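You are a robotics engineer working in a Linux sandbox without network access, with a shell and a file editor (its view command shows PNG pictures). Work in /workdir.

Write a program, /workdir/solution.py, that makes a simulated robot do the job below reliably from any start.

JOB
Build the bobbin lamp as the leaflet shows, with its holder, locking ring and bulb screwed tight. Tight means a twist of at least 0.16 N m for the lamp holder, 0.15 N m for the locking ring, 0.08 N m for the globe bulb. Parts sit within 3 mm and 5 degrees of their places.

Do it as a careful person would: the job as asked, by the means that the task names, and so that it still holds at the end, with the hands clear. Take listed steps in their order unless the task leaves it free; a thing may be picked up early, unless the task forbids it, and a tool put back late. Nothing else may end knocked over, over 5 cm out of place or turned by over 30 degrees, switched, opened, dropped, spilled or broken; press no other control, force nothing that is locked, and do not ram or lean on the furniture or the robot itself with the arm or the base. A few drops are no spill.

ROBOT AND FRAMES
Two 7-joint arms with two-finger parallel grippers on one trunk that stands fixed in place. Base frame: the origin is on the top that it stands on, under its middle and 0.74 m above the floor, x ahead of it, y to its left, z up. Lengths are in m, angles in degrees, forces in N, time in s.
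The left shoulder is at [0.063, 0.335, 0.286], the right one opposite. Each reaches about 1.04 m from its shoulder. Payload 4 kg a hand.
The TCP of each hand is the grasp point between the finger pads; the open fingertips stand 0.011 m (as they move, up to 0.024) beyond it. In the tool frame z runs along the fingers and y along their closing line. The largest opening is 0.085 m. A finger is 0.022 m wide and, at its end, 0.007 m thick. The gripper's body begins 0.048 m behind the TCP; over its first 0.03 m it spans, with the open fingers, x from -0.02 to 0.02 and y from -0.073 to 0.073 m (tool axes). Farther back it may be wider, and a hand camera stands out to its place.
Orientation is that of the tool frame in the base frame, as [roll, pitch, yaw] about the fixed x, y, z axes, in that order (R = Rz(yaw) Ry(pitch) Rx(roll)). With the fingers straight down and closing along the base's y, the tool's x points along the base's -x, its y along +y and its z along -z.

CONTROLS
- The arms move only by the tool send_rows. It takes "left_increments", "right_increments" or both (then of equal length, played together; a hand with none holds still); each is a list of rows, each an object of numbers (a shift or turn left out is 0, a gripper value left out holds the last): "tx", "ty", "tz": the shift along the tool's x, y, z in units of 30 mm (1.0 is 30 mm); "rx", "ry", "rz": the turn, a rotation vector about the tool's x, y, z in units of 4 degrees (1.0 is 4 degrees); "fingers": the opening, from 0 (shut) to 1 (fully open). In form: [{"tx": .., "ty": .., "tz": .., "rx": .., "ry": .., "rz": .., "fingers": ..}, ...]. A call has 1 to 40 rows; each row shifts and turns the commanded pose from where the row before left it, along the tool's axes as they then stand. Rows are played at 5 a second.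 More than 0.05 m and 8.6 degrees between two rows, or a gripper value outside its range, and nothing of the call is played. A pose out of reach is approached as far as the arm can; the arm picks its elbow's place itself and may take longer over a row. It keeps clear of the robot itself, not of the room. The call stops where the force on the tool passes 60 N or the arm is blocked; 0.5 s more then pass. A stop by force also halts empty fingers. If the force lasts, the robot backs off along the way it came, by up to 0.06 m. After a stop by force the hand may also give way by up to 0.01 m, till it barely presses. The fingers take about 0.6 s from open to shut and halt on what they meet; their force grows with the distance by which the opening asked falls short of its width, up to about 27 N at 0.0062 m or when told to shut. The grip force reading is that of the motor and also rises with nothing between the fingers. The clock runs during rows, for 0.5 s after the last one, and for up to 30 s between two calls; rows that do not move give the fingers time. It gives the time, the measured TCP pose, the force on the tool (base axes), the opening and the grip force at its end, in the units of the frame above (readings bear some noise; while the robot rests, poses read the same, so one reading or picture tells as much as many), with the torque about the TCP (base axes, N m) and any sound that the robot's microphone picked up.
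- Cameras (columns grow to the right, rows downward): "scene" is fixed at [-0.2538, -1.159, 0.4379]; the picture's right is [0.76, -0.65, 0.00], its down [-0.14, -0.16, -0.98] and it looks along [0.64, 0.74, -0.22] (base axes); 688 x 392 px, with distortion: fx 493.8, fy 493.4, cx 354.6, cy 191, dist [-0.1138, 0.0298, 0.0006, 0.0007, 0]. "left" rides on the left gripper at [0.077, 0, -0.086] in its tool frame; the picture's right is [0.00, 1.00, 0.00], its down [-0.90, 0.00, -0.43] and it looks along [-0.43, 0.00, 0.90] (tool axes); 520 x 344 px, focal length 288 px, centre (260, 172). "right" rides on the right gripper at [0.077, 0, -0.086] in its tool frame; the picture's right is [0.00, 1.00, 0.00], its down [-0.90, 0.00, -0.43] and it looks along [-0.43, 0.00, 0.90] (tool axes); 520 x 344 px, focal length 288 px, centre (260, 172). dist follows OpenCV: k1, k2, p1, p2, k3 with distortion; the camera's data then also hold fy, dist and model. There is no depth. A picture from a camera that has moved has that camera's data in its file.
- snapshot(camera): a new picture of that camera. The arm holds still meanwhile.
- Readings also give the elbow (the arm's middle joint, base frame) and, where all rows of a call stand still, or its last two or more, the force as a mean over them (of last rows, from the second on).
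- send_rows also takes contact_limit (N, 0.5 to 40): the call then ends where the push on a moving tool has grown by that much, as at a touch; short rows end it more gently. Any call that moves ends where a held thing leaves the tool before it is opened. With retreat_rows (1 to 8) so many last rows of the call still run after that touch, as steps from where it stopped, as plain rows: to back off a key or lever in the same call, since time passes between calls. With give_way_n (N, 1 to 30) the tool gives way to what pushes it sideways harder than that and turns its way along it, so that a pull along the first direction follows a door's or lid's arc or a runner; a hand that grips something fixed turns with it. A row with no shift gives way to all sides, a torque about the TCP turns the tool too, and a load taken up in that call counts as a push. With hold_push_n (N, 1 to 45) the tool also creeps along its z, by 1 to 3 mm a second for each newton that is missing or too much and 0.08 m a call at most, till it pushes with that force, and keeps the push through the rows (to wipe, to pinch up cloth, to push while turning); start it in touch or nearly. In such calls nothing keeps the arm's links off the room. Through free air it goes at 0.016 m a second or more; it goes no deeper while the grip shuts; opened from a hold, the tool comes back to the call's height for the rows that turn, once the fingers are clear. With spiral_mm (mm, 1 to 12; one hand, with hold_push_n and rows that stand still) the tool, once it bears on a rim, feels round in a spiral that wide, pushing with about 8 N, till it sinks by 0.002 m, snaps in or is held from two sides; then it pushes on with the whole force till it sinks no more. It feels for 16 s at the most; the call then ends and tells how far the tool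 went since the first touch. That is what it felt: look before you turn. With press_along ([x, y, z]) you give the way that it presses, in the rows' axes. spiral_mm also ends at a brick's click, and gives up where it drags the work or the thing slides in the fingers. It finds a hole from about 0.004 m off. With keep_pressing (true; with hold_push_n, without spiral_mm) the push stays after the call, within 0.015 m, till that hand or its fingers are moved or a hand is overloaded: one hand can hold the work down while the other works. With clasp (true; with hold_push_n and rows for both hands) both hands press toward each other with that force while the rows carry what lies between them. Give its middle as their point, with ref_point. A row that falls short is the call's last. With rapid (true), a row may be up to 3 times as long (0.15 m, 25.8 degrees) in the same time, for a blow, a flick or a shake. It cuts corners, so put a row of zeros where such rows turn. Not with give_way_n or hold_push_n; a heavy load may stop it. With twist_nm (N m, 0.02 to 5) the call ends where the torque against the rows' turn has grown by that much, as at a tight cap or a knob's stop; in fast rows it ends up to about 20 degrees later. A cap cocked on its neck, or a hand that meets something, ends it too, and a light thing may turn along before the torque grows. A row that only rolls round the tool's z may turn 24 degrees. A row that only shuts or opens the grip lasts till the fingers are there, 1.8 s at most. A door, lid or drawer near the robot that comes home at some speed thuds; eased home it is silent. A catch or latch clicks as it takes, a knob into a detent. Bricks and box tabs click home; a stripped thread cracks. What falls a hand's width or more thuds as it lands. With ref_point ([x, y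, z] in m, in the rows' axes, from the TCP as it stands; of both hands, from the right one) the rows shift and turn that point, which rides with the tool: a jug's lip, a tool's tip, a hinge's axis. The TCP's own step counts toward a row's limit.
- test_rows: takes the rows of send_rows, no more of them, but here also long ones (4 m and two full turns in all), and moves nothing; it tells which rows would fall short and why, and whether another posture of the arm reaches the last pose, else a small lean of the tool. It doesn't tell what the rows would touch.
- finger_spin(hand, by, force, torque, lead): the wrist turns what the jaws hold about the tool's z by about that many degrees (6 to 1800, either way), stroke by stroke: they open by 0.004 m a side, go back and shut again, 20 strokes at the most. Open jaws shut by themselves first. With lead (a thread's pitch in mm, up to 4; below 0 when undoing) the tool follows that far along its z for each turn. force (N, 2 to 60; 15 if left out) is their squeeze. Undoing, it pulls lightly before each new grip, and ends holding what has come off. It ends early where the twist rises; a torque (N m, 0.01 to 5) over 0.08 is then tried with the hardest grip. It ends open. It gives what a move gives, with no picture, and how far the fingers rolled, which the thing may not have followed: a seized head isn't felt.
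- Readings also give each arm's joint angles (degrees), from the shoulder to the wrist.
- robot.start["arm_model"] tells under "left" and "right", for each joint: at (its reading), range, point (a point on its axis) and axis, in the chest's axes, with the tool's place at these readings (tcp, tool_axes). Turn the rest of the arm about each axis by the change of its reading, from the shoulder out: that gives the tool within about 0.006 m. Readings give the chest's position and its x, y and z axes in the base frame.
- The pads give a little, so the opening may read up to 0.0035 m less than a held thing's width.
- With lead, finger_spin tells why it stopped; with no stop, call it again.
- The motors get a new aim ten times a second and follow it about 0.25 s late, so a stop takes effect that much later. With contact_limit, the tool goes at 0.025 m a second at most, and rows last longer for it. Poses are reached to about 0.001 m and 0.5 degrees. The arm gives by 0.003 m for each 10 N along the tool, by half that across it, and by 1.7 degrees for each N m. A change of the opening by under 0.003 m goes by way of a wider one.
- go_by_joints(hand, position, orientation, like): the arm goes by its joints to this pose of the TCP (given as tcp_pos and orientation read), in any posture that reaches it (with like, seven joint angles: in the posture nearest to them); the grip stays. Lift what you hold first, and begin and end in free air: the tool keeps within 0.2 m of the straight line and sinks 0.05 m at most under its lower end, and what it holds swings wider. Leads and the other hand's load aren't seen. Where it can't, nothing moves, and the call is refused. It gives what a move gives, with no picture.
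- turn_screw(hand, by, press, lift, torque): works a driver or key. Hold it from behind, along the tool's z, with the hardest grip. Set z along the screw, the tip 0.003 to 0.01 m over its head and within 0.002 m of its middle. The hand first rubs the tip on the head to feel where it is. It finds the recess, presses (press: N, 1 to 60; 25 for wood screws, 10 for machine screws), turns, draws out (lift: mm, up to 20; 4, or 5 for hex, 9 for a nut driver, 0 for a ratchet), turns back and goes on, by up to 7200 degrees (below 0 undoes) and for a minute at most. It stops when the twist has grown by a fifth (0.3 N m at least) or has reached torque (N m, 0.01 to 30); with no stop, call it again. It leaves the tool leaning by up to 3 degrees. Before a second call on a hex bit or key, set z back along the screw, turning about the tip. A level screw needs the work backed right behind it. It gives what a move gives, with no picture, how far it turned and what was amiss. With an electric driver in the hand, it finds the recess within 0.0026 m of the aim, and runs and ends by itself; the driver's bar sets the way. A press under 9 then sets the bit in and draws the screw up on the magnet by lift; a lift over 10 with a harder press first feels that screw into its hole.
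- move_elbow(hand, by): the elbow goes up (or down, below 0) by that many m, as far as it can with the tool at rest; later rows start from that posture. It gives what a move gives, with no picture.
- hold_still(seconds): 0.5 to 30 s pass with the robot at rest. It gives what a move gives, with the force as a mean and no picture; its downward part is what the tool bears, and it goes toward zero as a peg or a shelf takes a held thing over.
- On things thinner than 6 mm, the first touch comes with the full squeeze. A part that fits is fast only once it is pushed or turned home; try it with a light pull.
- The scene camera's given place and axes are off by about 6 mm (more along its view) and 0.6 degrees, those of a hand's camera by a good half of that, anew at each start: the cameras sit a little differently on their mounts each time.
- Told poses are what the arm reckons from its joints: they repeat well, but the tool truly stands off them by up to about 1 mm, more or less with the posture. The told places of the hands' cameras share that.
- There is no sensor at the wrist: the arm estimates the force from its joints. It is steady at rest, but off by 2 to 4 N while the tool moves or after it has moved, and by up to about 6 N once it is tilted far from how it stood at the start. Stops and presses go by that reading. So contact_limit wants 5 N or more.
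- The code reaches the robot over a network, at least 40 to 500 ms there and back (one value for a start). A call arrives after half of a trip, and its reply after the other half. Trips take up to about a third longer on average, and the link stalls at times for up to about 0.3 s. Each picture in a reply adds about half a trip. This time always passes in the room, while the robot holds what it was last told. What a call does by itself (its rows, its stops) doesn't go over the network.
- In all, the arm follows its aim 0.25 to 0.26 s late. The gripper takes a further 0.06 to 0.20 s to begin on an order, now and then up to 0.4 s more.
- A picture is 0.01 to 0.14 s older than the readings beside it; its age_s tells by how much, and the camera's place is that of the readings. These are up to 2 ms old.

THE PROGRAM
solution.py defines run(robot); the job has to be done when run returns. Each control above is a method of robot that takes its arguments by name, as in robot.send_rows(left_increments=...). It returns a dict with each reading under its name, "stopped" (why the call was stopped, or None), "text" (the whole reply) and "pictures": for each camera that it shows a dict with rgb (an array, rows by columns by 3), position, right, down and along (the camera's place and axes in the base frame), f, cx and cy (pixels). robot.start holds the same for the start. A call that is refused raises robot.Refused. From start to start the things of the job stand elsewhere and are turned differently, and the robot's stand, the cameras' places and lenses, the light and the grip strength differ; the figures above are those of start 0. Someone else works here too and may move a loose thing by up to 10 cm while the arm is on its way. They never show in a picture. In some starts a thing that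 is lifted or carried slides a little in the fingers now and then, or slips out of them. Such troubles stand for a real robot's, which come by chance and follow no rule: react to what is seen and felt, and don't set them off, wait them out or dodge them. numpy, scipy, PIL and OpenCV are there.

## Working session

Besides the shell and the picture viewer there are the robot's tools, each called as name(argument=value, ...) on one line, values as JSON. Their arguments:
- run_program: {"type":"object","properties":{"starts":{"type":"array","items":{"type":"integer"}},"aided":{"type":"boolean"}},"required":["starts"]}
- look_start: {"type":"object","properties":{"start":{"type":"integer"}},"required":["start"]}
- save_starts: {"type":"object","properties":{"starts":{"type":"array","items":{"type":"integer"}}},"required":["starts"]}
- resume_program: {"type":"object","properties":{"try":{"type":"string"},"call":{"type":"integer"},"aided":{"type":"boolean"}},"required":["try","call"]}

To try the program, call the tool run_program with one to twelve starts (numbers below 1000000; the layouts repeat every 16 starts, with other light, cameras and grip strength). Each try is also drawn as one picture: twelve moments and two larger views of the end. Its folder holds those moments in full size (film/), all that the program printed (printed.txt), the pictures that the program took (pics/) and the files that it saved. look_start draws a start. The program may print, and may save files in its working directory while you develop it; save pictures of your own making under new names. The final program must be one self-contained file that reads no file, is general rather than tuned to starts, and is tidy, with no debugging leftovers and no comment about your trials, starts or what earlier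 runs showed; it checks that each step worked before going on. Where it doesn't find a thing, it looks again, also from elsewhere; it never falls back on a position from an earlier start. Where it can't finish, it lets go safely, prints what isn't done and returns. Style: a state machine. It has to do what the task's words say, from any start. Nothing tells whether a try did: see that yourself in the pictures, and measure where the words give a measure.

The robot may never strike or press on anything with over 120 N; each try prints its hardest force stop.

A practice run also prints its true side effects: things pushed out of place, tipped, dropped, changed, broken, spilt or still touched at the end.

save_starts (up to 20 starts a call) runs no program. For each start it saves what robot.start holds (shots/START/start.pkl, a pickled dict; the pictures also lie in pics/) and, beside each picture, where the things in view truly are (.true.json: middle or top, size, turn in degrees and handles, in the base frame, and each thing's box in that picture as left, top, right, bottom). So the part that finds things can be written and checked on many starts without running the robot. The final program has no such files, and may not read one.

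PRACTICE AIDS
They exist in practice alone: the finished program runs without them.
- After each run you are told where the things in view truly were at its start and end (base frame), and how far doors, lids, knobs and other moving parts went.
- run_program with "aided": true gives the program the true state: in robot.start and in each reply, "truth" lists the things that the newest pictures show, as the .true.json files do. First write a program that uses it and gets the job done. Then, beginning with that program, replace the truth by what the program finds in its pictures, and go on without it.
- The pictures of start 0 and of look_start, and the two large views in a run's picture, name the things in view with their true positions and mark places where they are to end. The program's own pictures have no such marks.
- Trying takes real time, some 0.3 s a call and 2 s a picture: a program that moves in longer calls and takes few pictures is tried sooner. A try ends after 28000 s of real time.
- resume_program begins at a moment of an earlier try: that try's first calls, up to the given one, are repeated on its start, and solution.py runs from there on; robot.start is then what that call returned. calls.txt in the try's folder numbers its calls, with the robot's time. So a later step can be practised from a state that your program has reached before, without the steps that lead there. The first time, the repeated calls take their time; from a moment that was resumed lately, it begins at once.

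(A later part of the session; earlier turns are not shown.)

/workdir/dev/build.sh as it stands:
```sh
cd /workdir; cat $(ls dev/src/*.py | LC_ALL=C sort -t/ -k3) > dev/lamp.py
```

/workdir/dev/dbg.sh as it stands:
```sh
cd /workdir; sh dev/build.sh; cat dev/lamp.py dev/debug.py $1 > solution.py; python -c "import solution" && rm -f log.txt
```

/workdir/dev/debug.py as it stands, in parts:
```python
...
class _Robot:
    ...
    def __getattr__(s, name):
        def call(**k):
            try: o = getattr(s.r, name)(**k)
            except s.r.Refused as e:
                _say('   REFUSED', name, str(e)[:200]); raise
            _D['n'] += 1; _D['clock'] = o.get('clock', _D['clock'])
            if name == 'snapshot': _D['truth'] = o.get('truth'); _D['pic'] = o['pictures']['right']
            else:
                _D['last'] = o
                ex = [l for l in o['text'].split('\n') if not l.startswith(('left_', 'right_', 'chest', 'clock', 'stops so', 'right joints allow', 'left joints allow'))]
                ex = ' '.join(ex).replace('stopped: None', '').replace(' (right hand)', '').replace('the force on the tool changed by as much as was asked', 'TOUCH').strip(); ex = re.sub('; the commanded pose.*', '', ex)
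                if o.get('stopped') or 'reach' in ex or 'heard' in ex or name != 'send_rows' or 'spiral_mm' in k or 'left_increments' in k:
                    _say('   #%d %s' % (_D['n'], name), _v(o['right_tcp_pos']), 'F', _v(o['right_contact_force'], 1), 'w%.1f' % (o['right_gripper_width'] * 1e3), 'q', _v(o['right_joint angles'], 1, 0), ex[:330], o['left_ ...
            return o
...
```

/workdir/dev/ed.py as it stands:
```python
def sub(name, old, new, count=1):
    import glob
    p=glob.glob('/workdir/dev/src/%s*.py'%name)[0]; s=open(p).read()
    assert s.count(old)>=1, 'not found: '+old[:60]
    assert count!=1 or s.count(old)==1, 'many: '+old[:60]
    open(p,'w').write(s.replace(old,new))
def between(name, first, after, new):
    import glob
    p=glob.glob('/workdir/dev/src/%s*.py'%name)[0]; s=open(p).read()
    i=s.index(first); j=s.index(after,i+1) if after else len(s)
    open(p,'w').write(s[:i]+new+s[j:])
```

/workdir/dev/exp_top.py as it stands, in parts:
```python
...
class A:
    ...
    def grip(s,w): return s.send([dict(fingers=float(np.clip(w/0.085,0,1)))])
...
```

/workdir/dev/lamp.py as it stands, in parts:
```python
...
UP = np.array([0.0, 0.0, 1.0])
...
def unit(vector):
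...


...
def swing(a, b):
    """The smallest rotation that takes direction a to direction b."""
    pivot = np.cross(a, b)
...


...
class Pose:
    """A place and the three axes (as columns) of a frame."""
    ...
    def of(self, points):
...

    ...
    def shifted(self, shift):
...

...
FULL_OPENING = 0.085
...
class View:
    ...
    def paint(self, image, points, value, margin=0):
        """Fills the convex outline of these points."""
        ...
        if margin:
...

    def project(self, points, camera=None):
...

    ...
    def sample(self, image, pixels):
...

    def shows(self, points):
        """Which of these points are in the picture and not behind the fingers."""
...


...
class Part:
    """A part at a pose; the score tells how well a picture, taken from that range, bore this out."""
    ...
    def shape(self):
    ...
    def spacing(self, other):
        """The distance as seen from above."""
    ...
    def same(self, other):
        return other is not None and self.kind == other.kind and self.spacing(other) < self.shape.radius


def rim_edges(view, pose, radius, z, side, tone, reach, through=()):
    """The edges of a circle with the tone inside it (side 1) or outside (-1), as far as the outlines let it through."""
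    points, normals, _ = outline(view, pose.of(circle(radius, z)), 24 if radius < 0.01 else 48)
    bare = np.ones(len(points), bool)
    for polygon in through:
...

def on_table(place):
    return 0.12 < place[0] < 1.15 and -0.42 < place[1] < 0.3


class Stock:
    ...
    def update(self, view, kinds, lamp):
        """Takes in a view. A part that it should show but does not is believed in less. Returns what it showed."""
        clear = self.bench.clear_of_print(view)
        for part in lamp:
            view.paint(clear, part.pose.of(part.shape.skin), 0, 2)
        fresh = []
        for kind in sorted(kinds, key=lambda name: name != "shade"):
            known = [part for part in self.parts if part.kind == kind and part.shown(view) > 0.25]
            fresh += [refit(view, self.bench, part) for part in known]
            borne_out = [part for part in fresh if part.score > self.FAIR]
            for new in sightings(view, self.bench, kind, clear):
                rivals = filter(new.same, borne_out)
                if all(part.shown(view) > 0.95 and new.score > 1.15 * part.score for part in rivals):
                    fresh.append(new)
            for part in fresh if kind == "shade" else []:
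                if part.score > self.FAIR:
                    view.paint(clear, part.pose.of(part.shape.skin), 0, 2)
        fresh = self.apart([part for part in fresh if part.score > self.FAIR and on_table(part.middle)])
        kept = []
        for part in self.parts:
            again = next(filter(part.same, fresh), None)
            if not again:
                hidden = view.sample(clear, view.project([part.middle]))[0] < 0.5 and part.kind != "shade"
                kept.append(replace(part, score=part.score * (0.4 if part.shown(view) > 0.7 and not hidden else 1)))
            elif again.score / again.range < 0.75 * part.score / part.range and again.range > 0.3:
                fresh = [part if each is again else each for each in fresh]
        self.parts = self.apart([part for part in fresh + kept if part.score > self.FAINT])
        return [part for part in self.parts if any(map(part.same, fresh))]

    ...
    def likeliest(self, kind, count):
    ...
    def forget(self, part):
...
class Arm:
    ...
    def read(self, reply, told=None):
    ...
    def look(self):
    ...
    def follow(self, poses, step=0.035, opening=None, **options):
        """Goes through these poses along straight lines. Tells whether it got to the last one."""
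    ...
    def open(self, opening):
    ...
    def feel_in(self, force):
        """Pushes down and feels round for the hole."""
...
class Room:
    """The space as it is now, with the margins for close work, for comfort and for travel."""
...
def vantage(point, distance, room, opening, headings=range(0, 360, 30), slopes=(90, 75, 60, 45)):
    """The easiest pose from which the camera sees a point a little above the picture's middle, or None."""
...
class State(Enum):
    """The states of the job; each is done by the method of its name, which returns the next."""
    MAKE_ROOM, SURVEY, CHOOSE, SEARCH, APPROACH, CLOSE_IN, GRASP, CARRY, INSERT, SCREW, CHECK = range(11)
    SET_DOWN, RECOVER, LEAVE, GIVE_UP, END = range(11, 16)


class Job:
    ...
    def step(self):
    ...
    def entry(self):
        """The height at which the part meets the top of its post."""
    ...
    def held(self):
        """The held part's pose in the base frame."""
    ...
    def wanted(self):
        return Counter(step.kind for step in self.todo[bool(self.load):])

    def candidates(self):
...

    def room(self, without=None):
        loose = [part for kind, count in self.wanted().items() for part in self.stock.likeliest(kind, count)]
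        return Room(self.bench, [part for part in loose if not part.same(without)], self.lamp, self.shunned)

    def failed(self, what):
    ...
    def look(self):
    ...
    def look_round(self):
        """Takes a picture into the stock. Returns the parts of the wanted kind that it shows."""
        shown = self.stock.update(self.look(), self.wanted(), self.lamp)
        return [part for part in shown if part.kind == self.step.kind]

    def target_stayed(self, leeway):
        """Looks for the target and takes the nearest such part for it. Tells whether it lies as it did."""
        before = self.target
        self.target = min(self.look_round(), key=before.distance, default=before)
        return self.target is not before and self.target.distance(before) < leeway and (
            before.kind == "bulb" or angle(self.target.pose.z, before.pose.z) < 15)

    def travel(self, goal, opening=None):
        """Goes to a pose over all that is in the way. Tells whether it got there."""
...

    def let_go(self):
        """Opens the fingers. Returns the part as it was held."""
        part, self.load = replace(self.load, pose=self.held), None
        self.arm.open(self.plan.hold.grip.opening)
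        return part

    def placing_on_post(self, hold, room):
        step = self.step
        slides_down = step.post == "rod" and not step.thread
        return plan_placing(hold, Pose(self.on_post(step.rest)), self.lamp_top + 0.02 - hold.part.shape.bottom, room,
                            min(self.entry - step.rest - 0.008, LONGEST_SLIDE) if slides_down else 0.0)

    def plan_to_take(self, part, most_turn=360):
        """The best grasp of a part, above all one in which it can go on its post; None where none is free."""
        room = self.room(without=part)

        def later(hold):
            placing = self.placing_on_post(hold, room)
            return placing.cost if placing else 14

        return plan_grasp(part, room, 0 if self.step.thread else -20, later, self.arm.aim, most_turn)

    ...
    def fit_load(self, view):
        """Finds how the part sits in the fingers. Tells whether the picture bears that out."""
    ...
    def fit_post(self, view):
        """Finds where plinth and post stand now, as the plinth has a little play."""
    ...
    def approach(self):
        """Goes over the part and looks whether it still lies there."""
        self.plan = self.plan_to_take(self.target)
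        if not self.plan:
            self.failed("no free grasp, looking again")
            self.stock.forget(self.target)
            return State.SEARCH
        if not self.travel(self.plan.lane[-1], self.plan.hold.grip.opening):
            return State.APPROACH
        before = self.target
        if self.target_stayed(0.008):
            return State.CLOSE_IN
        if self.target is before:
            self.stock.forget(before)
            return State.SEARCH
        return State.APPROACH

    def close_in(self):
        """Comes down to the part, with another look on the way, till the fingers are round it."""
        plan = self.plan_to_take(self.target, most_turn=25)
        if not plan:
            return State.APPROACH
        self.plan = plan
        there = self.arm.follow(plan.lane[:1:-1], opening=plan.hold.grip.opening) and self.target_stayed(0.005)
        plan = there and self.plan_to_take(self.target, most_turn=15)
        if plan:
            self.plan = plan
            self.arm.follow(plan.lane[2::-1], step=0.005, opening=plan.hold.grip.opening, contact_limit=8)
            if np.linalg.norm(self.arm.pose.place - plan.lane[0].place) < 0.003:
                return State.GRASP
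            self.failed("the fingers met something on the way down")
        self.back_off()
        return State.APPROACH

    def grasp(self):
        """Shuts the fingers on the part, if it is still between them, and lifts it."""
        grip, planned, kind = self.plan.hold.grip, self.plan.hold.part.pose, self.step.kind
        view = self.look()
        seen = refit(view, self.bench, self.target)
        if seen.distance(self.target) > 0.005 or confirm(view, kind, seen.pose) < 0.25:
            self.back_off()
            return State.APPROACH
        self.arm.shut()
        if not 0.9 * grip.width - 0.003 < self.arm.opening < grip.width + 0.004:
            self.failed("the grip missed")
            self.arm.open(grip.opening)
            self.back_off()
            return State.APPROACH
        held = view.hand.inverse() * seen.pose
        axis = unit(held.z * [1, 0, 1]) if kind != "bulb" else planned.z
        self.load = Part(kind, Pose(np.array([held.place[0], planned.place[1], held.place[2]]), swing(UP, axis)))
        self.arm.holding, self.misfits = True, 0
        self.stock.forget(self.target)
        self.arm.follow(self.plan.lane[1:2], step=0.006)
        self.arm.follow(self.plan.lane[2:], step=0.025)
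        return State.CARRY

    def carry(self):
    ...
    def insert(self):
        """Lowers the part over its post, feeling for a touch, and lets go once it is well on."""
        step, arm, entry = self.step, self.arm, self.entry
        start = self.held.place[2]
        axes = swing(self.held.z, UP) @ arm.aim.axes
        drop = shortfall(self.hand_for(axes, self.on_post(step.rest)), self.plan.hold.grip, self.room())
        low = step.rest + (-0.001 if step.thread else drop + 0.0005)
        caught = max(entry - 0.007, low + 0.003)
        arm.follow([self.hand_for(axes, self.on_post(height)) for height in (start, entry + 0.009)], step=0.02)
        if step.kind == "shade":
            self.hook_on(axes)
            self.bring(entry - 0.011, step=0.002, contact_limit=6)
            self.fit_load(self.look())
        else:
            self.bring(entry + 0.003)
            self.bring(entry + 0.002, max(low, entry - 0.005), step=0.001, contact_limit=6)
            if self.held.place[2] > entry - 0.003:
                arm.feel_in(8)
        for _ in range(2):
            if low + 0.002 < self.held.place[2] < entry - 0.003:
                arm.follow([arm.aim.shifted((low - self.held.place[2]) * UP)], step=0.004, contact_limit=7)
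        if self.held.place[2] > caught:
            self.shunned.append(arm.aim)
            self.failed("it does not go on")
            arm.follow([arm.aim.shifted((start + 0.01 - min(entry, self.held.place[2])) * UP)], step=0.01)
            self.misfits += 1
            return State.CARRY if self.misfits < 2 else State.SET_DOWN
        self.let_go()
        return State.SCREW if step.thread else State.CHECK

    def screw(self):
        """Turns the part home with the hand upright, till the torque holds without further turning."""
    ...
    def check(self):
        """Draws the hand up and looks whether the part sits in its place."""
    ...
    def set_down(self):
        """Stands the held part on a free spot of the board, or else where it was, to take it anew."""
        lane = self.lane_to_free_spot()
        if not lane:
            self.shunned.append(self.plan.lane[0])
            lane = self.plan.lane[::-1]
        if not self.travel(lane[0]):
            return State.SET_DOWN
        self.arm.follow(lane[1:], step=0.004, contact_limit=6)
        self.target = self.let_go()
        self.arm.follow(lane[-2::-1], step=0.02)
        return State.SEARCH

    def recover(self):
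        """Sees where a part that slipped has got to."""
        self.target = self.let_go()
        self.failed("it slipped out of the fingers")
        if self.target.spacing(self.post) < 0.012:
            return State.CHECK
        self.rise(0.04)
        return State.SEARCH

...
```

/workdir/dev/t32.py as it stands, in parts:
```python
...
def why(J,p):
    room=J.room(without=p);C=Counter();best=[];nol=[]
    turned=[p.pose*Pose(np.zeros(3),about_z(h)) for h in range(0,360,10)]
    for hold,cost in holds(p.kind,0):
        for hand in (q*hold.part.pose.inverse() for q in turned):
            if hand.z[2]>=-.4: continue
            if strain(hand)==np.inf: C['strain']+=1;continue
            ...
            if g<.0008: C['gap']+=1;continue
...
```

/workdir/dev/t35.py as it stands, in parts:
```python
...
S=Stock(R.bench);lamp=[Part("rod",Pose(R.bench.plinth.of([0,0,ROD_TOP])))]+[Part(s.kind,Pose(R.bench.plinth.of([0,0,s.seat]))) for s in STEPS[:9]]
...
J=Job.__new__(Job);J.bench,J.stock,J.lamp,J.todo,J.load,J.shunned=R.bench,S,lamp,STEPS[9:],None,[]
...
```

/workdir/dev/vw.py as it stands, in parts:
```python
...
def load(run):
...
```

View /workdir/pics/a.png

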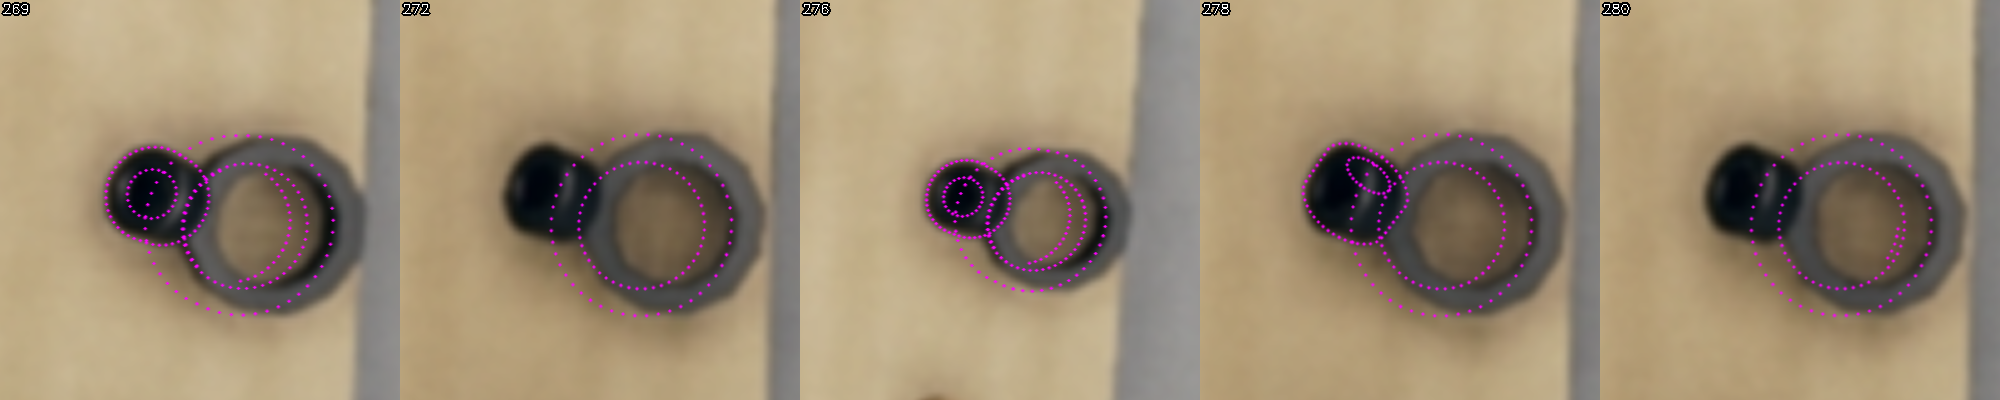

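```bash
cd /workdir/dev && python - <<'E'
from ed import *
sub('f_parts','''            elif again.score / again.range < 0.75 * part.score / part.range and again.range > 0.3:
                fresh = [part if each is again else each for each in fresh]
''','''            elif part.outweighs(again):
                fresh = [part if each is again else each for each in fresh]
''')
sub('f_parts','''        return other is not None and self.kind == other.kind and self.spacing(other) < self.shape.radius
''','''        return other is not None and self.kind == other.kind and self.spacing(other) < self.shape.radius

    def outweighs(self, newer):
        """Whether this fit is worth more than a newer one from afar, which does not clearly show a move."""
        moved = self.spacing(newer) > 0.005 and newer.score > 0.5 * self.score
        return not moved and newer.range > 0.3 and newer.score / newer.range < 0.75 * self.score / self.range
''')
sub('f_parts','''def on_table(place):
''','''def comes_along(before, after, points):
    """Whether the thing with these points has moved with the camera between two views, rather than stayed."""
    points = points[before.shows(points)]
    if not len(points):
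        return False
    pixels = before.project(points)
    colours = before.sample(before.rgb, pixels)
    along, stayed = (abs(after.sample(after.rgb, each) - colours).sum() for each in (pixels, after.project(points)))
    return along < stayed


def on_table(place):
''')
sub('i_job','''    MAKE_ROOM, SURVEY, CHOOSE, SEARCH, APPROACH, CLOSE_IN, GRASP, CARRY, INSERT, SCREW, CHECK = range(11)
    SET_DOWN, RECOVER, LEAVE, GIVE_UP, END = range(11, 16)
''','''    MAKE_ROOM, SURVEY, CHOOSE, SEARCH, APPROACH, CLOSE_IN, GRASP, CARRY, INSERT, SCREW, CHECK = range(11)
    UNBLOCK, SET_DOWN, RECOVER, LEAVE, GIVE_UP, END = range(11, 17)
''')
sub('i_job','''        return Counter(step.kind for step in self.todo[bool(self.load):])
''','''        """How many parts of each kind should still lie about."""
        return Counter(step.kind for step in self.todo) - Counter([self.load.kind] if self.load else [])

    def loose(self):
        return [part for kind, count in self.wanted().items() for part in self.stock.likeliest(kind, count)]
''')
sub('i_job','''    def room(self, without=None):
        loose = [part for kind, count in self.wanted().items() for part in self.stock.likeliest(kind, count)]
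        return Room(self.bench, [part for part in loose if not part.same(without)], self.lamp, self.shunned)
''','''    def room(self, without=()):
        in_the_way = [part for part in self.loose() if not any(map(part.same, without))]
        return Room(self.bench, in_the_way, self.lamp, self.shunned)
''')
sub('i_job','''        """Takes a picture into the stock. Returns the parts of the wanted kind that it shows."""
        shown = self.stock.update(self.look(), self.wanted(), self.lamp)
        return [part for part in shown if part.kind == self.step.kind]
''','''        """Takes a picture into the stock. Returns the parts that it shows."""
        return self.stock.update(self.look(), self.wanted(), self.lamp)
''')
sub('i_job','''        self.target = min(self.look_round(), key=before.distance, default=before)
''','''        alike = [part for part in self.look_round() if part.kind == before.kind]
        self.target = min(alike, key=before.distance, default=before)
''')
sub('i_job','''        step = self.step
        slides_down =''','''        step = next(step for step in self.todo if step.kind == hold.part.kind)
        slides_down =''')
sub('i_job','''    def plan_to_take(self, part, most_turn=360):
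        """The best grasp of a part, above all one in which it can go on its post; None where none is free."""
        room = self.room(without=part)
''','''    def plan_to_take(self, part, most_turn=360, without=None):
        """The best grasp of a part, above all one in which it can go on its post; None where none is free."""
        room = self.room([part, without])
''')
sub('i_job','''        if not self.plan:
            self.failed("no free grasp, looking again")
            self.stock.forget(self.target)
            return State.SEARCH
        if not self.travel(self.plan.lane[-1], self.plan.hold.grip.opening):''','''        if not self.plan:
            return State.UNBLOCK
        if not self.travel(self.plan.lane[-1], self.plan.hold.grip.opening):''')
sub('i_job','''    def close_in(self):
''','''    def unblock(self):
        """Takes a close look from a new side at a part with no free grasp, and turns to a neighbour that blocks it."""
        self.failed("there is no free grasp")
        lookout = vantage(self.target.middle, 0.2, self.room(), FULL_OPENING)
        if lookout and self.travel(lookout, FULL_OPENING):
            self.shunned.append(lookout)
            if not self.target_stayed(0.005) or self.plan_to_take(self.target):
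                return State.CHOOSE
        for other in sorted(self.loose(), key=self.target.spacing):
            near = self.target.spacing(other) < other.shape.radius + 0.1 and not self.target.same(other)
            if near and self.plan_to_take(self.target, without=other) and self.plan_to_take(other):
                self.target = other
                return State.APPROACH
        self.stock.forget(self.target)
        return State.SEARCH

    def close_in(self):
''')
sub('i_job','''        grip, planned, kind = self.plan.hold.grip, self.plan.hold.part.pose, self.step.kind
''','''        grip, planned, kind = self.plan.hold.grip, self.plan.hold.part.pose, self.target.kind
''')
sub('i_job','''        self.arm.follow(self.plan.lane[2:], step=0.025)
        return State.CARRY
''','''        self.arm.follow(self.plan.lane[2:], step=0.025)
        return State.CARRY if kind == self.step.kind else State.SET_DOWN
''')
sub('i_job','''        if self.held.place[2] > caught:
''','''        if self.held.place[2] > caught and not (step.thread and self.holds_fast()):
''')
sub('i_job','''    def let_go(self):
''','''    def holds_fast(self):
        """Tries the held part with a light pull. Where its thread has caught and the lamp comes along, puts it back."""
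        arm, low, before = self.arm, self.arm.aim, self.look()
        before.paint(before.free, self.held.of(self.load.shape.skin), 0, 8)
        for _ in range(3):
            arm.follow([low.shifted(0.005 * UP)], step=0.002)
        caught = comes_along(before, self.look(), np.vstack([part.pose.of(part.shape.skin) for part in self.lamp]))
        if caught:
            arm.follow([low.shifted(-0.002 * UP)], step=0.002)
        return caught

    def let_go(self):
''')
sub('i_job','''        if self.target.spacing(self.post) < 0.012:
''','''        if self.target.kind == self.step.kind and self.target.spacing(self.post) < 0.012:
''')
sub('i_job','''"""Stands the held part on a free spot of the board, or else where it was, to take it anew."""''','''"""Stands the held part on a free spot of the board, or else where it was, to be taken anew."""''')
E
sh build.sh; grep -n "room(without\|look_round" *.py src/*.py | grep -v "^lamp" | cut -c1-120; sed -i 's/room(without=p)/room([p])/' t2*.py t3*.py; cat >> t35.py <<'E'
ring=Part('ring',Pose(np.array([.514,-.307,.018])));col=Part('collar',Pose(np.array([.521,-.279,.0215]),swing(UP,unit([.2,.5,.84]))))
S.parts=[p for p in S.parts if p.kind!='ring']+[ring,col]
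print('collar',bool(J.plan_to_take(col)),'without ring',bool(J.plan_to_take(col,without=ring)),'ring',bool(J.plan_to_take(ring)))
E
python t35.py; grep -n "CARRY \(holder\|ring\|bulb\)" -A1 ../runs/033_start1004/log.txt; cat inject.py
```

```text
t24.py:16:    room=J.room(without=p);C=Counter();best=[]
t27.py:4:    room=J.room(without=p);C=Counter();ok=[]
t32.py:3:    room=J.room(without=p);C=Counter();best=[];nol=[]
src/i_job.py:149:    def look_round(self):
src/i_job.py:156:        alike = [part for part in self.look_round() if part.kind == before.kind]
src/i_job.py:371:            self.look_round()
269 ring [ 514. -307.   18.] [0. 0. 1.] 0.8 False
269 collar [ 521. -279.   21.] [0.14 0.42 0.9 ] 0.7 True
272 ring [ 515. -306.   21.] [ 0.04 -0.17  0.98] 0.65 False
276 ring [ 514. -307.   18.] [0. 0. 1.] 0.81 False
276 collar [ 521. -279.   22.] [0.2  0.5  0.84] 0.64 True
278 ring [ 515. -307.   18.] [0. 0. 1.] 0.65 False
278 collar [ 522. -279.   23.] [ 0.68 -0.51  0.53] 0.38 True
280 ring [ 515. -307.   18.] [0. 0. 1.] 0.65 False
collar True without ring True ring True
189:  357 CARRY holder #207 q3=9
190-  360    #209 load True s0.67 (1.3,0.2,31.5) a-0 err(-2.3,-0.2,0.2) tilt 0/0 w27.2
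--
227:  516 CARRY ring #250 
228-  521    #252 load True s0.90 (-1.2,0.0,19.8) a-12 err(-1.4,-0.3,-0.1) tilt 2/0 w42.8
--
248:  631 CARRY bulb #273 q3=-14
249-  635    #275 load True s0.79 (1.7,-0.0,11.9) a21 err(-0.7,0.1,1.8) tilt 1/1 w42.3

# ======== fault injection (never part of the final program)
import random as _rnd
_INJ = dict(rng=None, plan={})
_send0 = Arm.send
def _send(arm, rows, aim, **options):
    j = _D['job']
    if j and arm is j.arm and arm.holding and len(rows) >= 4:
        idx = len(STEPS) - len(j.todo); mode = _INJ['plan'].get(idx); rng = _INJ['rng']
        if mode == _D['state']:
            del _INJ['plan'][idx]
            k = len(rows) - 3 if mode == 'grasp' else int(len(rows) * rng.uniform(0.1, 0.45))
            rows = [dict(r) for r in rows[:k + 2]]
            rows[k]['fingers'] = min(1, (arm.opening + 0.008) / 0.085)
            o = arm.robot.send_rows(right_increments=rows)
            _say('  INJECT drop in', mode, _v(o['right_tcp_pos']))
            _send0(arm, [{'fingers': 0.0}], None)
            return False
        if mode == 'slide' and _D['state'] == 'grasp':
            del _INJ['plan'][idx]
            a, d = rng.uniform(0, 6.28), rng.uniform(0.004, 0.008)
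            j.load = replace(j.load, pose=j.load.pose.shifted(d * np.array([np.cos(a), 0, np.sin(a)])))
            _say('  INJECT slide', _v(d * np.array([np.cos(a), 0, np.sin(a)])))
    return _send0(arm, rows, aim, **options)
Arm.send = _send
_run0 = run
def run(robot):
    rng = _INJ['rng'] = _rnd.Random(int(np.asarray(robot.start['pictures']['right']['rgb']).sum()))
    for idx, p in enumerate([.2, .35] * 4 + [.2, .7, .7, .6, .7, .8]):
        if rng.random() < p: _INJ['plan'][idx] = 'grasp' if rng.random() < 0.8 else 'carry'
        elif rng.random() < 0.35: _INJ['plan'][idx] = 'slide'
    _say('plan', _INJ['plan'])
    _run0(robot)
```

```bash
cd /workdir && cat > /tmp/b.py <<'E'
_c0=comes_along
def comes_along(before,after,points):
    p=points[before.shows(points)];px=before.project(p);c=before.sample(before.rgb,px)
    a,s=(abs(after.sample(after.rgb,e)-c).mean() for e in (px,after.project(p)))
    print('  comes_along n',len(p),'along %.3f stayed %.3f'%(a,s),'rise',_v(after.hand.place-before.hand.place),'F',_D['last']['right_contact_force'],[(t['name'],t['centre']) for t in _D['truth'] if 'plinth' in t['name']])
    return _c0(before,after,points)
def body(J):
    J.misfits=0;kind=J.step.kind
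    v=J.look();J.fit_load(v);J.fit_post(v);good=J.load;start=J.arm.aim
    J.load=replace(good,pose=good.pose.shifted(np.array([0,.0075,0])))
    r=J.insert();print('miss ->',r)
    if r is not State.CARRY: return
    J.load=good;J.arm.follow([start]);v=J.look();J.fit_load(v);J.fit_post(v)
    J.load=replace(J.load,pose=J.load.pose.shifted({'holder':.005,'ring':.012,'bulb':.007}[kind]*UP@J.arm.pose.axes))
    e=Job.entry.fget
    r=J.insert();print('height ->',r)
    if r is State.SCREW: print(J.screw(),J.tight,J.check())
E
python dev/mkres.py 033:1004 209 /tmp/b.py
```

```text
(no output)
```

resume_program(try="033_start1004", call=209, aided=true)

```text
start 1004: the program ran to its end; ended at 415 s after 23 calls; force stops 0; side effects: bl holder is still touched; picture: runs/035_start1004/film.png
truly, at the start (base frame, m): wooden bobbin middle [0.46, -0.02, 0.018], turned -68.0 degrees; brass spacer middle [0.45, -0.276, 0.024], turned 0.0 degrees; wooden bobbin middle [0.195, -0.163, 0.022], turned -99.0 degrees; brass spacer middle [0.39, -0.276, 0.024], turned 0.0 degrees; wooden bobbin middle [0.296, -0.117, 0.022], turned 58.0 degrees; brass spacer middle [0.33, -0.276, 0.024], turned 0.0 degrees; wooden bobbin middle [0.516, -0.353, 0.01], turned -147.0 degrees; brass spacer middle [0.27, -0.276, 0.024], turned 0.0 degrees; wooden bobbin middle [0.405, -0.328, 0.022], turned -71.0 degrees; neck collar middle [0.212, -0.105, 0.018], turned -55.0 degrees; leaf shade middle [0.92, -0.064, 0.06], turned -99.0 degrees; lamp holder middle [0.582, -0.33, 0.041], turned 108.0 degrees; locking ring middle [0.824, -0.258, 0.018], turned -95.0 degrees; globe bulb middle [0.536, -0.046, 0.05], turned 102.0 degrees; lamp leaflet middle [0.561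, 0.142, 0.133], turned 6.0 degrees; lamp plinth middle [0.58, -0.151, 0.103], turned 0.0 degrees
truly, at the end (base frame, m): wooden bobbin middle [0.579, -0.15, 0.05], turned -48.0 degrees; brass spacer middle [0.579, -0.151, 0.064], turned 23.0 degrees; wooden bobbin middle [0.579, -0.151, 0.078], turned -67.0 degrees; brass spacer middle [0.579, -0.151, 0.092], turned -50.0 degrees; wooden bobbin middle [0.579, -0.15, 0.106], turned 48.0 degrees; brass spacer middle [0.579, -0.15, 0.119], turned 18.0 degrees; wooden bobbin middle [0.579, -0.15, 0.133], turned 151.0 degrees; brass spacer middle [0.579, -0.15, 0.147], turned 39.0 degrees; wooden bobbin middle [0.579, -0.151, 0.161], turned -144.0 degrees; neck collar middle [0.579, -0.15, 0.177], turned -76.0 degrees; leaf shade middle [0.92, -0.064, 0.06], turned -99.0 degrees; lamp holder middle [0.577, -0.15, 0.258], turned 111.0 degrees; locking ring middle [0.824, -0.258, 0.018], turned -95.0 degrees; globe bulb middle [0.536, -0.046, 0.05], turned 102.0 degrees; lamp plinth middle [0.579, -0.151, 0.103], turned 1.0 degrees; lamp board middle [0.58, -0.181, 0.015], turned 0.0 degrees
  comes_along n 1832 along 0.130 stayed 0.019 rise (0.1,-0.0,5.2) F [-0.1, 0.6, -1.6] [('lamp plinth', [0.579, -0.151, 0.103])]
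lamp holder: it does not go on
miss -> State.CARRY
  comes_along n 1878 along 0.192 stayed 0.060 rise (-0.7,0.7,5.5) F [1.9, 0.0, -0.2] [('lamp plinth', [0.579, -0.151, 0.103])]
lamp holder: it does not go on
height -> State.SET_DOWN
real 349 s, clock 415
```

```bash
cd /workdir && cat runs/035_start1004/log.txt | cut -c1-200; head -5 /tmp/b.py > /tmp/b2.py; cat >> /tmp/b2.py <<'E'
    return _c0(before,after,points)
def body(J):
    J.load=replace(J.load,pose=Pose(np.array([.0048,.0003,.0337]),swing(UP,unit([.05,0,-1]))))
    J.arm.feel_in(8)
    print(J.holds_fast(),J.held.place,_D['last']['right_contact_force'])
    J.let_go();print([(t['name'],t['centre'],t['tilt']) for t in J.robot.snapshot(camera='right')['truth'] if 'lamp' in t['name']])
    print(J.screw(),J.tight,J.check())
E
sed -i '6d' /tmp/b2.py; head -8 /tmp/b2.py; python dev/mkres.py 033:1004 209 /tmp/b2.py
```

```text
    0    #1 load True s0.63 (1.5,0.2,31.2) a-0 err(-2.0,0.5,0.3) tilt 0/0 w27.2
    0    post (578.1,-150.7) err(-0.9,0.3)
    0 INSERT holder #1 
  362    #3 bring (-0.9,0.2,-0.3) to 226.0 F (0.7,-0.6,-0.4)
  365    #4 send_rows (574.9,-144.4,254.3) F (0.3,0.9,0.9) w27.2 q (22,35,6,68,-4,78,-2) stopped in row 9: TOUCH 
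  365    #4 bring (0.2,-0.5,5.0) to 218.0 F (0.3,0.9,0.9)
  382    #5 send_rows (574.2,-145.4,254.4) F (2.5,1.6,7.7) w27.2 q (22,34,5,69,-4,76,-2) the right tool went since the first touch: [-0.0006, -0.001, 0.0] 
  385   !! FAILED it does not go on
  388    #13 load True s0.63 (1.6,0.2,31.0) a-0 err(-1.6,-0.1,0.3) tilt 1/1 w27.2
  388    post (578.2,-150.5) err(-0.8,0.5)
  388 INSERT holder #13 
  390    #15 bring (0.2,-0.3,-0.4) to 226.0 F (0.2,1.3,0.1)
  393    #16 send_rows (577.3,-151.6,248.1) F (2.0,0.6,0.1) w27.2 q (22,35,5,68,-3,77,-2) stopped in row 8: TOUCH 
  393    #16 bring (0.5,-0.8,4.1) to 218.0 F (2.0,0.6,0.1)
  410    #17 send_rows (576.4,-150.9,248.1) F (5.9,-1.1,5.9) w27.2 q (21,35,5,69,-3,76,-3) the right tool went since the first touch: [-0.0006, 0.0006, 0.0002] 
  413   !! FAILED it does not go on
_c0=comes_along
def comes_along(before,after,points):
    p=points[before.shows(points)];px=before.project(p);c=before.sample(before.rgb,px)
    a,s=(abs(after.sample(after.rgb,e)-c).mean() for e in (px,after.project(p)))
    print('  comes_along n',len(p),'along %.3f stayed %.3f'%(a,s),'rise',_v(after.hand.place-before.hand.place),'F',_D['last']['right_contact_force'],[(t['name'],t['centre']) for t in _D['truth'] if 'plinth' in t['name']])
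def body(J):
    J.load=replace(J.load,pose=Pose(np.array([.0048,.0003,.0337]),swing(UP,unit([.05,0,-1]))))
    J.arm.feel_in(8)
```

```bash
cd /workdir && sed -i '5a\    return _c0(before,after,points)' /tmp/b2.py && head -8 /tmp/b2.py | cut -c1-80 && python dev/mkres.py 033:1004 209 /tmp/b2.py
```

```text
_c0=comes_along
def comes_along(before,after,points):
    p=points[before.shows(points)];px=before.project(p);c=before.sample(before.r
    a,s=(abs(after.sample(after.rgb,e)-c).mean() for e in (px,after.project(p)))
    print('  comes_along n',len(p),'along %.3f stayed %.3f'%(a,s),'rise',_v(afte
    return _c0(before,after,points)
def body(J):
    J.load=replace(J.load,pose=Pose(np.array([.0048,.0003,.0337]),swing(UP,unit(
```

resume_program(try="032_start1004", call=214, aided=true)

```text
start 1004: the program ran to its end; ended at 482 s after 16 calls; force stops 0; side effects: none; picture: runs/036_start1004/film.png
truly, at the start (base frame, m): wooden bobbin middle [0.46, -0.02, 0.018], turned -68.0 degrees; brass spacer middle [0.45, -0.276, 0.024], turned 0.0 degrees; wooden bobbin middle [0.195, -0.163, 0.022], turned -99.0 degrees; brass spacer middle [0.39, -0.276, 0.024], turned 0.0 degrees; wooden bobbin middle [0.296, -0.117, 0.022], turned 58.0 degrees; brass spacer middle [0.33, -0.276, 0.024], turned 0.0 degrees; wooden bobbin middle [0.516, -0.353, 0.01], turned -147.0 degrees; brass spacer middle [0.27, -0.276, 0.024], turned 0.0 degrees; wooden bobbin middle [0.405, -0.328, 0.022], turned -71.0 degrees; neck collar middle [0.212, -0.105, 0.018], turned -55.0 degrees; leaf shade middle [0.92, -0.064, 0.06], turned -99.0 degrees; lamp holder middle [0.582, -0.33, 0.041], turned 108.0 degrees; locking ring middle [0.824, -0.258,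 0.018], turned -95.0 degrees; globe bulb middle [0.536, -0.046, 0.05], turned 102.0 degrees; lamp leaflet middle [0.561, 0.142, 0.133], turned 6.0 degrees; lamp plinth middle [0.58, -0.151, 0.103], turned 0.0 degrees
truly, at the end (base frame, m): wooden bobbin middle [0.579, -0.151, 0.05], turned -53.0 degrees; brass spacer middle [0.579, -0.151, 0.064], turned 19.0 degrees; wooden bobbin middle [0.579, -0.151, 0.078], turned -163.0 degrees; brass spacer middle [0.579, -0.151, 0.092], turned 40.0 degrees; wooden bobbin middle [0.58, -0.151, 0.106], turned 38.0 degrees; brass spacer middle [0.58, -0.151, 0.119], turned 8.0 degrees; wooden bobbin middle [0.58, -0.151, 0.133], turned 144.0 degrees; brass spacer middle [0.579, -0.151, 0.147], turned 50.0 degrees; wooden bobbin middle [0.579, -0.151, 0.161], turned -147.0 degrees; neck collar middle [0.579, -0.151, 0.177], turned -80.0 degrees; leaf shade middle [0.92, -0.063, 0.06], turned -99.0 degrees; lamp holder middle [0.58, -0.151, 0.214], turned 108.0 degrees; locking ring middle [0.824, -0.258, 0.018], turned -95.0 degrees; globe bulb middle [0.536, -0.046, 0.05], turned 102.0 degrees; lamp plinth middle [0.58, -0.151, 0.103], turned -3.0 degrees; lamp board middle [0.58, -0.181, 0.015], turned 0.0 degrees
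  comes_along n 1417 along 0.135 stayed 0.076 rise (-1.3,2.4,1.2) F [2.0, -2.4, -14.0] [('lamp plinth', [0.577, -0.149, 0.105])]
False [ 0.57711433 -0.14697489  0.22255301] [2.0, -2.4, -14.0]
[('lamp holder', [0.579, -0.15, 0.217], 0), ('lamp plinth', [0.579, -0.15, 0.103], 0), ('lamp board', [0.58, -0.181, 0.015], 0)]
State.CHECK True State.CHOOSE
real 624 s, clock 482
```

```bash
cd /workdir && cat > /tmp/b2.py <<'E'
def tr(J): return [(t['name'],t['centre'],t['tilt']) for t in J.robot.snapshot(camera='right')['truth'] if t['name'] in('lamp holder','lamp plinth')]
def body(J):
    a=J.arm;F=lambda:(_v(a.pose.place),_D['last']['right_contact_force'],a.stopped)
    a.feel_in(8);print(F())
    a.follow([a.aim.shifted(.005*UP)]);print(F())
    print(a.follow([a.aim.shifted(.03*UP)],step=.003,contact_limit=9),F(),tr(J))
    for k in range(5): a.follow([a.aim.shifted(.004*UP)]);print(F())
    print(tr(J))
E
python dev/mkres.py 033:1004 209 /tmp/b2.py
```

```text
(no output)
```

resume_program(try="032_start1004", call=214, aided=true)

```text
start 1004: the program ran to its end; ended at 378 s after 10 calls; force stops 0; side effects: bl holder is still touched; picture: runs/037_start1004/film.png
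truly, at the start (base frame, m): wooden bobbin middle [0.46, -0.02, 0.018], turned -68.0 degrees; brass spacer middle [0.45, -0.276, 0.024], turned 0.0 degrees; wooden bobbin middle [0.195, -0.163, 0.022], turned -99.0 degrees; brass spacer middle [0.39, -0.276, 0.024], turned 0.0 degrees; wooden bobbin middle [0.296, -0.117, 0.022], turned 58.0 degrees; brass spacer middle [0.33, -0.276, 0.024], turned 0.0 degrees; wooden bobbin middle [0.516, -0.353, 0.01], turned -147.0 degrees; brass spacer middle [0.27, -0.276, 0.024], turned 0.0 degrees; wooden bobbin middle [0.405, -0.328, 0.022], turned -71.0 degrees; neck collar middle [0.212, -0.105, 0.018], turned -55.0 degrees; leaf shade middle [0.92, -0.064, 0.06], turned -99.0 degrees; lamp holder middle [0.582, -0.33, 0.041], turned 108.0 degrees; locking ring middle [0.824, -0.258, 0.018], turned -95.0 degrees; globe bulb middle [0.536, -0.046, 0.05], turned 102.0 degrees; lamp leaflet middle [0.561, 0.142, 0.133], turned 6.0 degrees; lamp plinth middle [0.58, -0.151, 0.103], turned 0.0 degrees
truly, at the end (base frame, m): wooden bobbin middle [0.577, -0.148, 0.072], turned -50.0 degrees; brass spacer middle [0.577, -0.148, 0.086], turned 22.0 degrees; wooden bobbin middle [0.576, -0.148, 0.1], turned -159.0 degrees; brass spacer middle [0.576, -0.148, 0.114], turned 43.0 degrees; wooden bobbin middle [0.576, -0.148, 0.128], turned 41.0 degrees; brass spacer middle [0.576, -0.148, 0.142], turned 11.0 degrees; wooden bobbin middle [0.575, -0.148, 0.156], turned 147.0 degrees; brass spacer middle [0.574, -0.148, 0.17], turned 53.0 degrees; wooden bobbin middle [0.574, -0.148, 0.184], turned -144.0 degrees; neck collar middle [0.574, -0.147, 0.2], turned -77.0 degrees; leaf shade middle [0.92, -0.064, 0.06], turned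 -99.0 degrees; lamp holder middle [0.573, -0.148, 0.239], turned 105.0 degrees; locking ring middle [0.824, -0.258, 0.018], turned -95.0 degrees; globe bulb middle [0.536, -0.046, 0.05], turned 102.0 degrees; lamp plinth middle [0.576, -0.148, 0.125], turned 1.0 degrees; lamp board middle [0.58, -0.181, 0.015], turned 0.0 degrees
('(572.2,-150.2,254.8)', [4.5, -6.2, 7.5], None)
('(571.4,-148.6,255.6)', [5.2, -4.9, 1.5], None)
False ('(570.2,-149.6,255.6)', [4.1, -1.2, -0.6], "stopped in row 4 (right hand): the force on the tool changed by as much as was asked; the commanded pose now lies on the row's line, as far along as the tool got") [('lamp holder', [0.574, -0.149, 0.218], 1), ('lamp plinth', [0.577, -0.15, 0.105], 1)]
('(569.4,-148.6,255.9)', [2.0, -1.4, -9.9], None)
('(568.9,-148.3,260.4)', [1.8, -0.5, -14.6], None)
('(569.1,-148.5,263.9)', [1.5, 0.8, -14.4], None)
('(568.9,-148.1,267.9)', [1.2, 2.0, -14.4], None)
('(568.5,-148.2,274.0)', [0.0, 0.4, -13.6], None)
[('lamp holder', [0.573, -0.148, 0.238], 2), ('lamp plinth', [0.576, -0.149, 0.125], 2)]
real 178 s, clock 378
```

```bash
cd /workdir/dev && python - <<'E'
from ed import *
between('f_parts','def comes_along','def on_table','')
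between('i_job','    def holds_fast','    def let_go','''    def comes_off(self, height):
        """Draws the held part up off its post with no more than a light pull. Tells whether it came."""
        arm, start = self.arm, self.arm.aim
        arm.follow([start.shifted(0.005 * UP)])
        for _ in range(2):
            if arm.follow([start.shifted(height * UP)], step=0.004, contact_limit=9):
                break
        return arm.pose.place[2] > start.place[2] + 0.008

''')
sub('i_job','''        if self.held.place[2] > caught and not (step.thread and self.holds_fast()):
            self.shunned.append(arm.aim)
            self.failed("it does not go on")
            arm.follow([arm.aim.shifted((start + 0.01 - min(entry, self.held.place[2])) * UP)], step=0.01)
            self.misfits += 1
''','''        if self.held.place[2] > caught and self.comes_off(start + 0.01 - min(entry, self.held.place[2])):
            self.shunned.append(arm.aim)
            self.failed("it does not go on")
            self.misfits += 1
''')
E
sh build.sh; sed -n '/def insert/,/def screw/p' src/i_job.py; cat inject.py | head -3; grep -n "def failed" -A6 src/i_job.py
```

```text
    def insert(self):
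        """Lowers the part over its post, feeling for a touch, and lets go once it is well on."""
        step, arm, entry = self.step, self.arm, self.entry
        start = self.held.place[2]
        axes = swing(self.held.z, UP) @ arm.aim.axes
        drop = shortfall(self.hand_for(axes, self.on_post(step.rest)), self.plan.hold.grip, self.room())
        low = step.rest + (-0.001 if step.thread else drop + 0.0005)
        caught = max(entry - 0.007, low + 0.003)
        arm.follow([self.hand_for(axes, self.on_post(height)) for height in (start, entry + 0.009)], step=0.02)
        if step.kind == "shade":
            self.hook_on(axes)
            self.bring(entry - 0.011, step=0.002, contact_limit=6)
            self.fit_load(self.look())
        else:
            self.bring(entry + 0.003)
            self.bring(entry + 0.002, max(low, entry - 0.005), step=0.001, contact_limit=6)
            if self.held.place[2] > entry - 0.003:
                arm.feel_in(8)
        for _ in range(2):
            if low + 0.002 < self.held.place[2] < entry - 0.003:
                arm.follow([arm.aim.shifted((low - self.held.place[2]) * UP)], step=0.004, contact_limit=7)
        if self.held.place[2] > caught and self.comes_off(start + 0.01 - min(entry, self.held.place[2])):
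            self.shunned.append(arm.aim)
            self.failed("it does not go on")
            self.misfits += 1
            return State.CARRY if self.misfits < 2 else State.SET_DOWN
        self.let_go()
        return State.SCREW if step.thread else State.CHECK

    def screw(self):

# ======== fault injection (never part of the final program)
import random as _rnd
136:    def failed(self, what):
137-        print(f"{self.step.name if self.todo else 'leaving'}: {what}")
138-        self.tries += 1
139-        if self.tries > MOST_TRIES and not self.trouble:
140-            raise Stuck(f"the {self.step.name} went wrong too often")
141-
142-    def look(self):
```

```bash
cd /workdir && for f in runs/0{22,23,24,25,31,33}_*/log.txt; do [ -f $f ] && grep -B4 "slipped out" $f | grep -v "plan\|seen" | cut -c1-150 | sed "s|^|$(echo $f | cut -d/ -f2) |"; done | grep -v RECOVER | head -50
```

```text
025_start30    61    shut w53.8 off (0.6,0.3,0.2)
025_start30    64    #31 send_rows (313.8,-124.2,148.5) F (-1.6,0.2,-0.4) w0.0 q (41,36,2,96,-0,78,2) stopped in row 5: the held thing left the tool 
025_start30    64    open at (-272.3,19.8,133.8) F (-1.6,0.2,-0.4)
025_start30    66   !! FAILED it slipped out of the fingers
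025_start47   124    shut w49.5 off (0.6,0.5,0.4)
025_start47   128    #63 send_rows (227.9,-114.7,150.3) F (-0.7,1.3,-0.5) w0.0 q (61,16,14,123,-7,52,-3) stopped in row 6: the held thing left the tool 
025_start47   128    open at (-354.2,34.9,135.3) F (-0.7,1.3,-0.5)
025_start47   130   !! FAILED it slipped out of the fingers
031_start255   405    shut w37.6 off (0.6,0.5,-0.1)
031_start255   409    #208 send_rows (865.2,-320.7,162.8) F (1.4,2.4,1.5) w0.0 q (4,66,20,24,-19,71,4) stopped in row 5: the held thing left the tool 
031_start255   409    open at (290.6,-171.0,151.6) F (1.4,2.4,1.5)
031_start255   410   !! FAILED it slipped out of the fingers
031_start54   489 GRASP shade #234 q3=13
031_start54   491    shut w4.9 off (-0.7,0.2,-0.1)
031_start54   494    open at (289.6,-71.5,167.4) F (0.8,-0.8,0.1)
031_start54   496   !! FAILED it slipped out of the fingers
```

```bash
cd /workdir && python - <<'E'
s=open('dev/inject.py').read()
s=s.replace("int(len(rows) * rng.uniform(0.1, 0.45))","min(len(rows) - 3, rng.randint(3, 6))")
s=s.replace("[.2, .35] * 4 + [.2, .7, .7, .6, .7, .8]","[.25, .3] * 4 + [.25, .6, .4, .35, .5, .45]")
s=s.replace("'grasp' if rng.random() < 0.8 else 'carry'","'grasp' if rng.random() < 0.3 else 'carry'")
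s=s.replace("elif rng.random() < 0.35:","elif rng.random() < (0.9 if idx > 9 else 0.25):")
open('dev/inject.py','w').write(s)
E
sh dev/dbg.sh dev/inject.py
```

```text
(no output)
```

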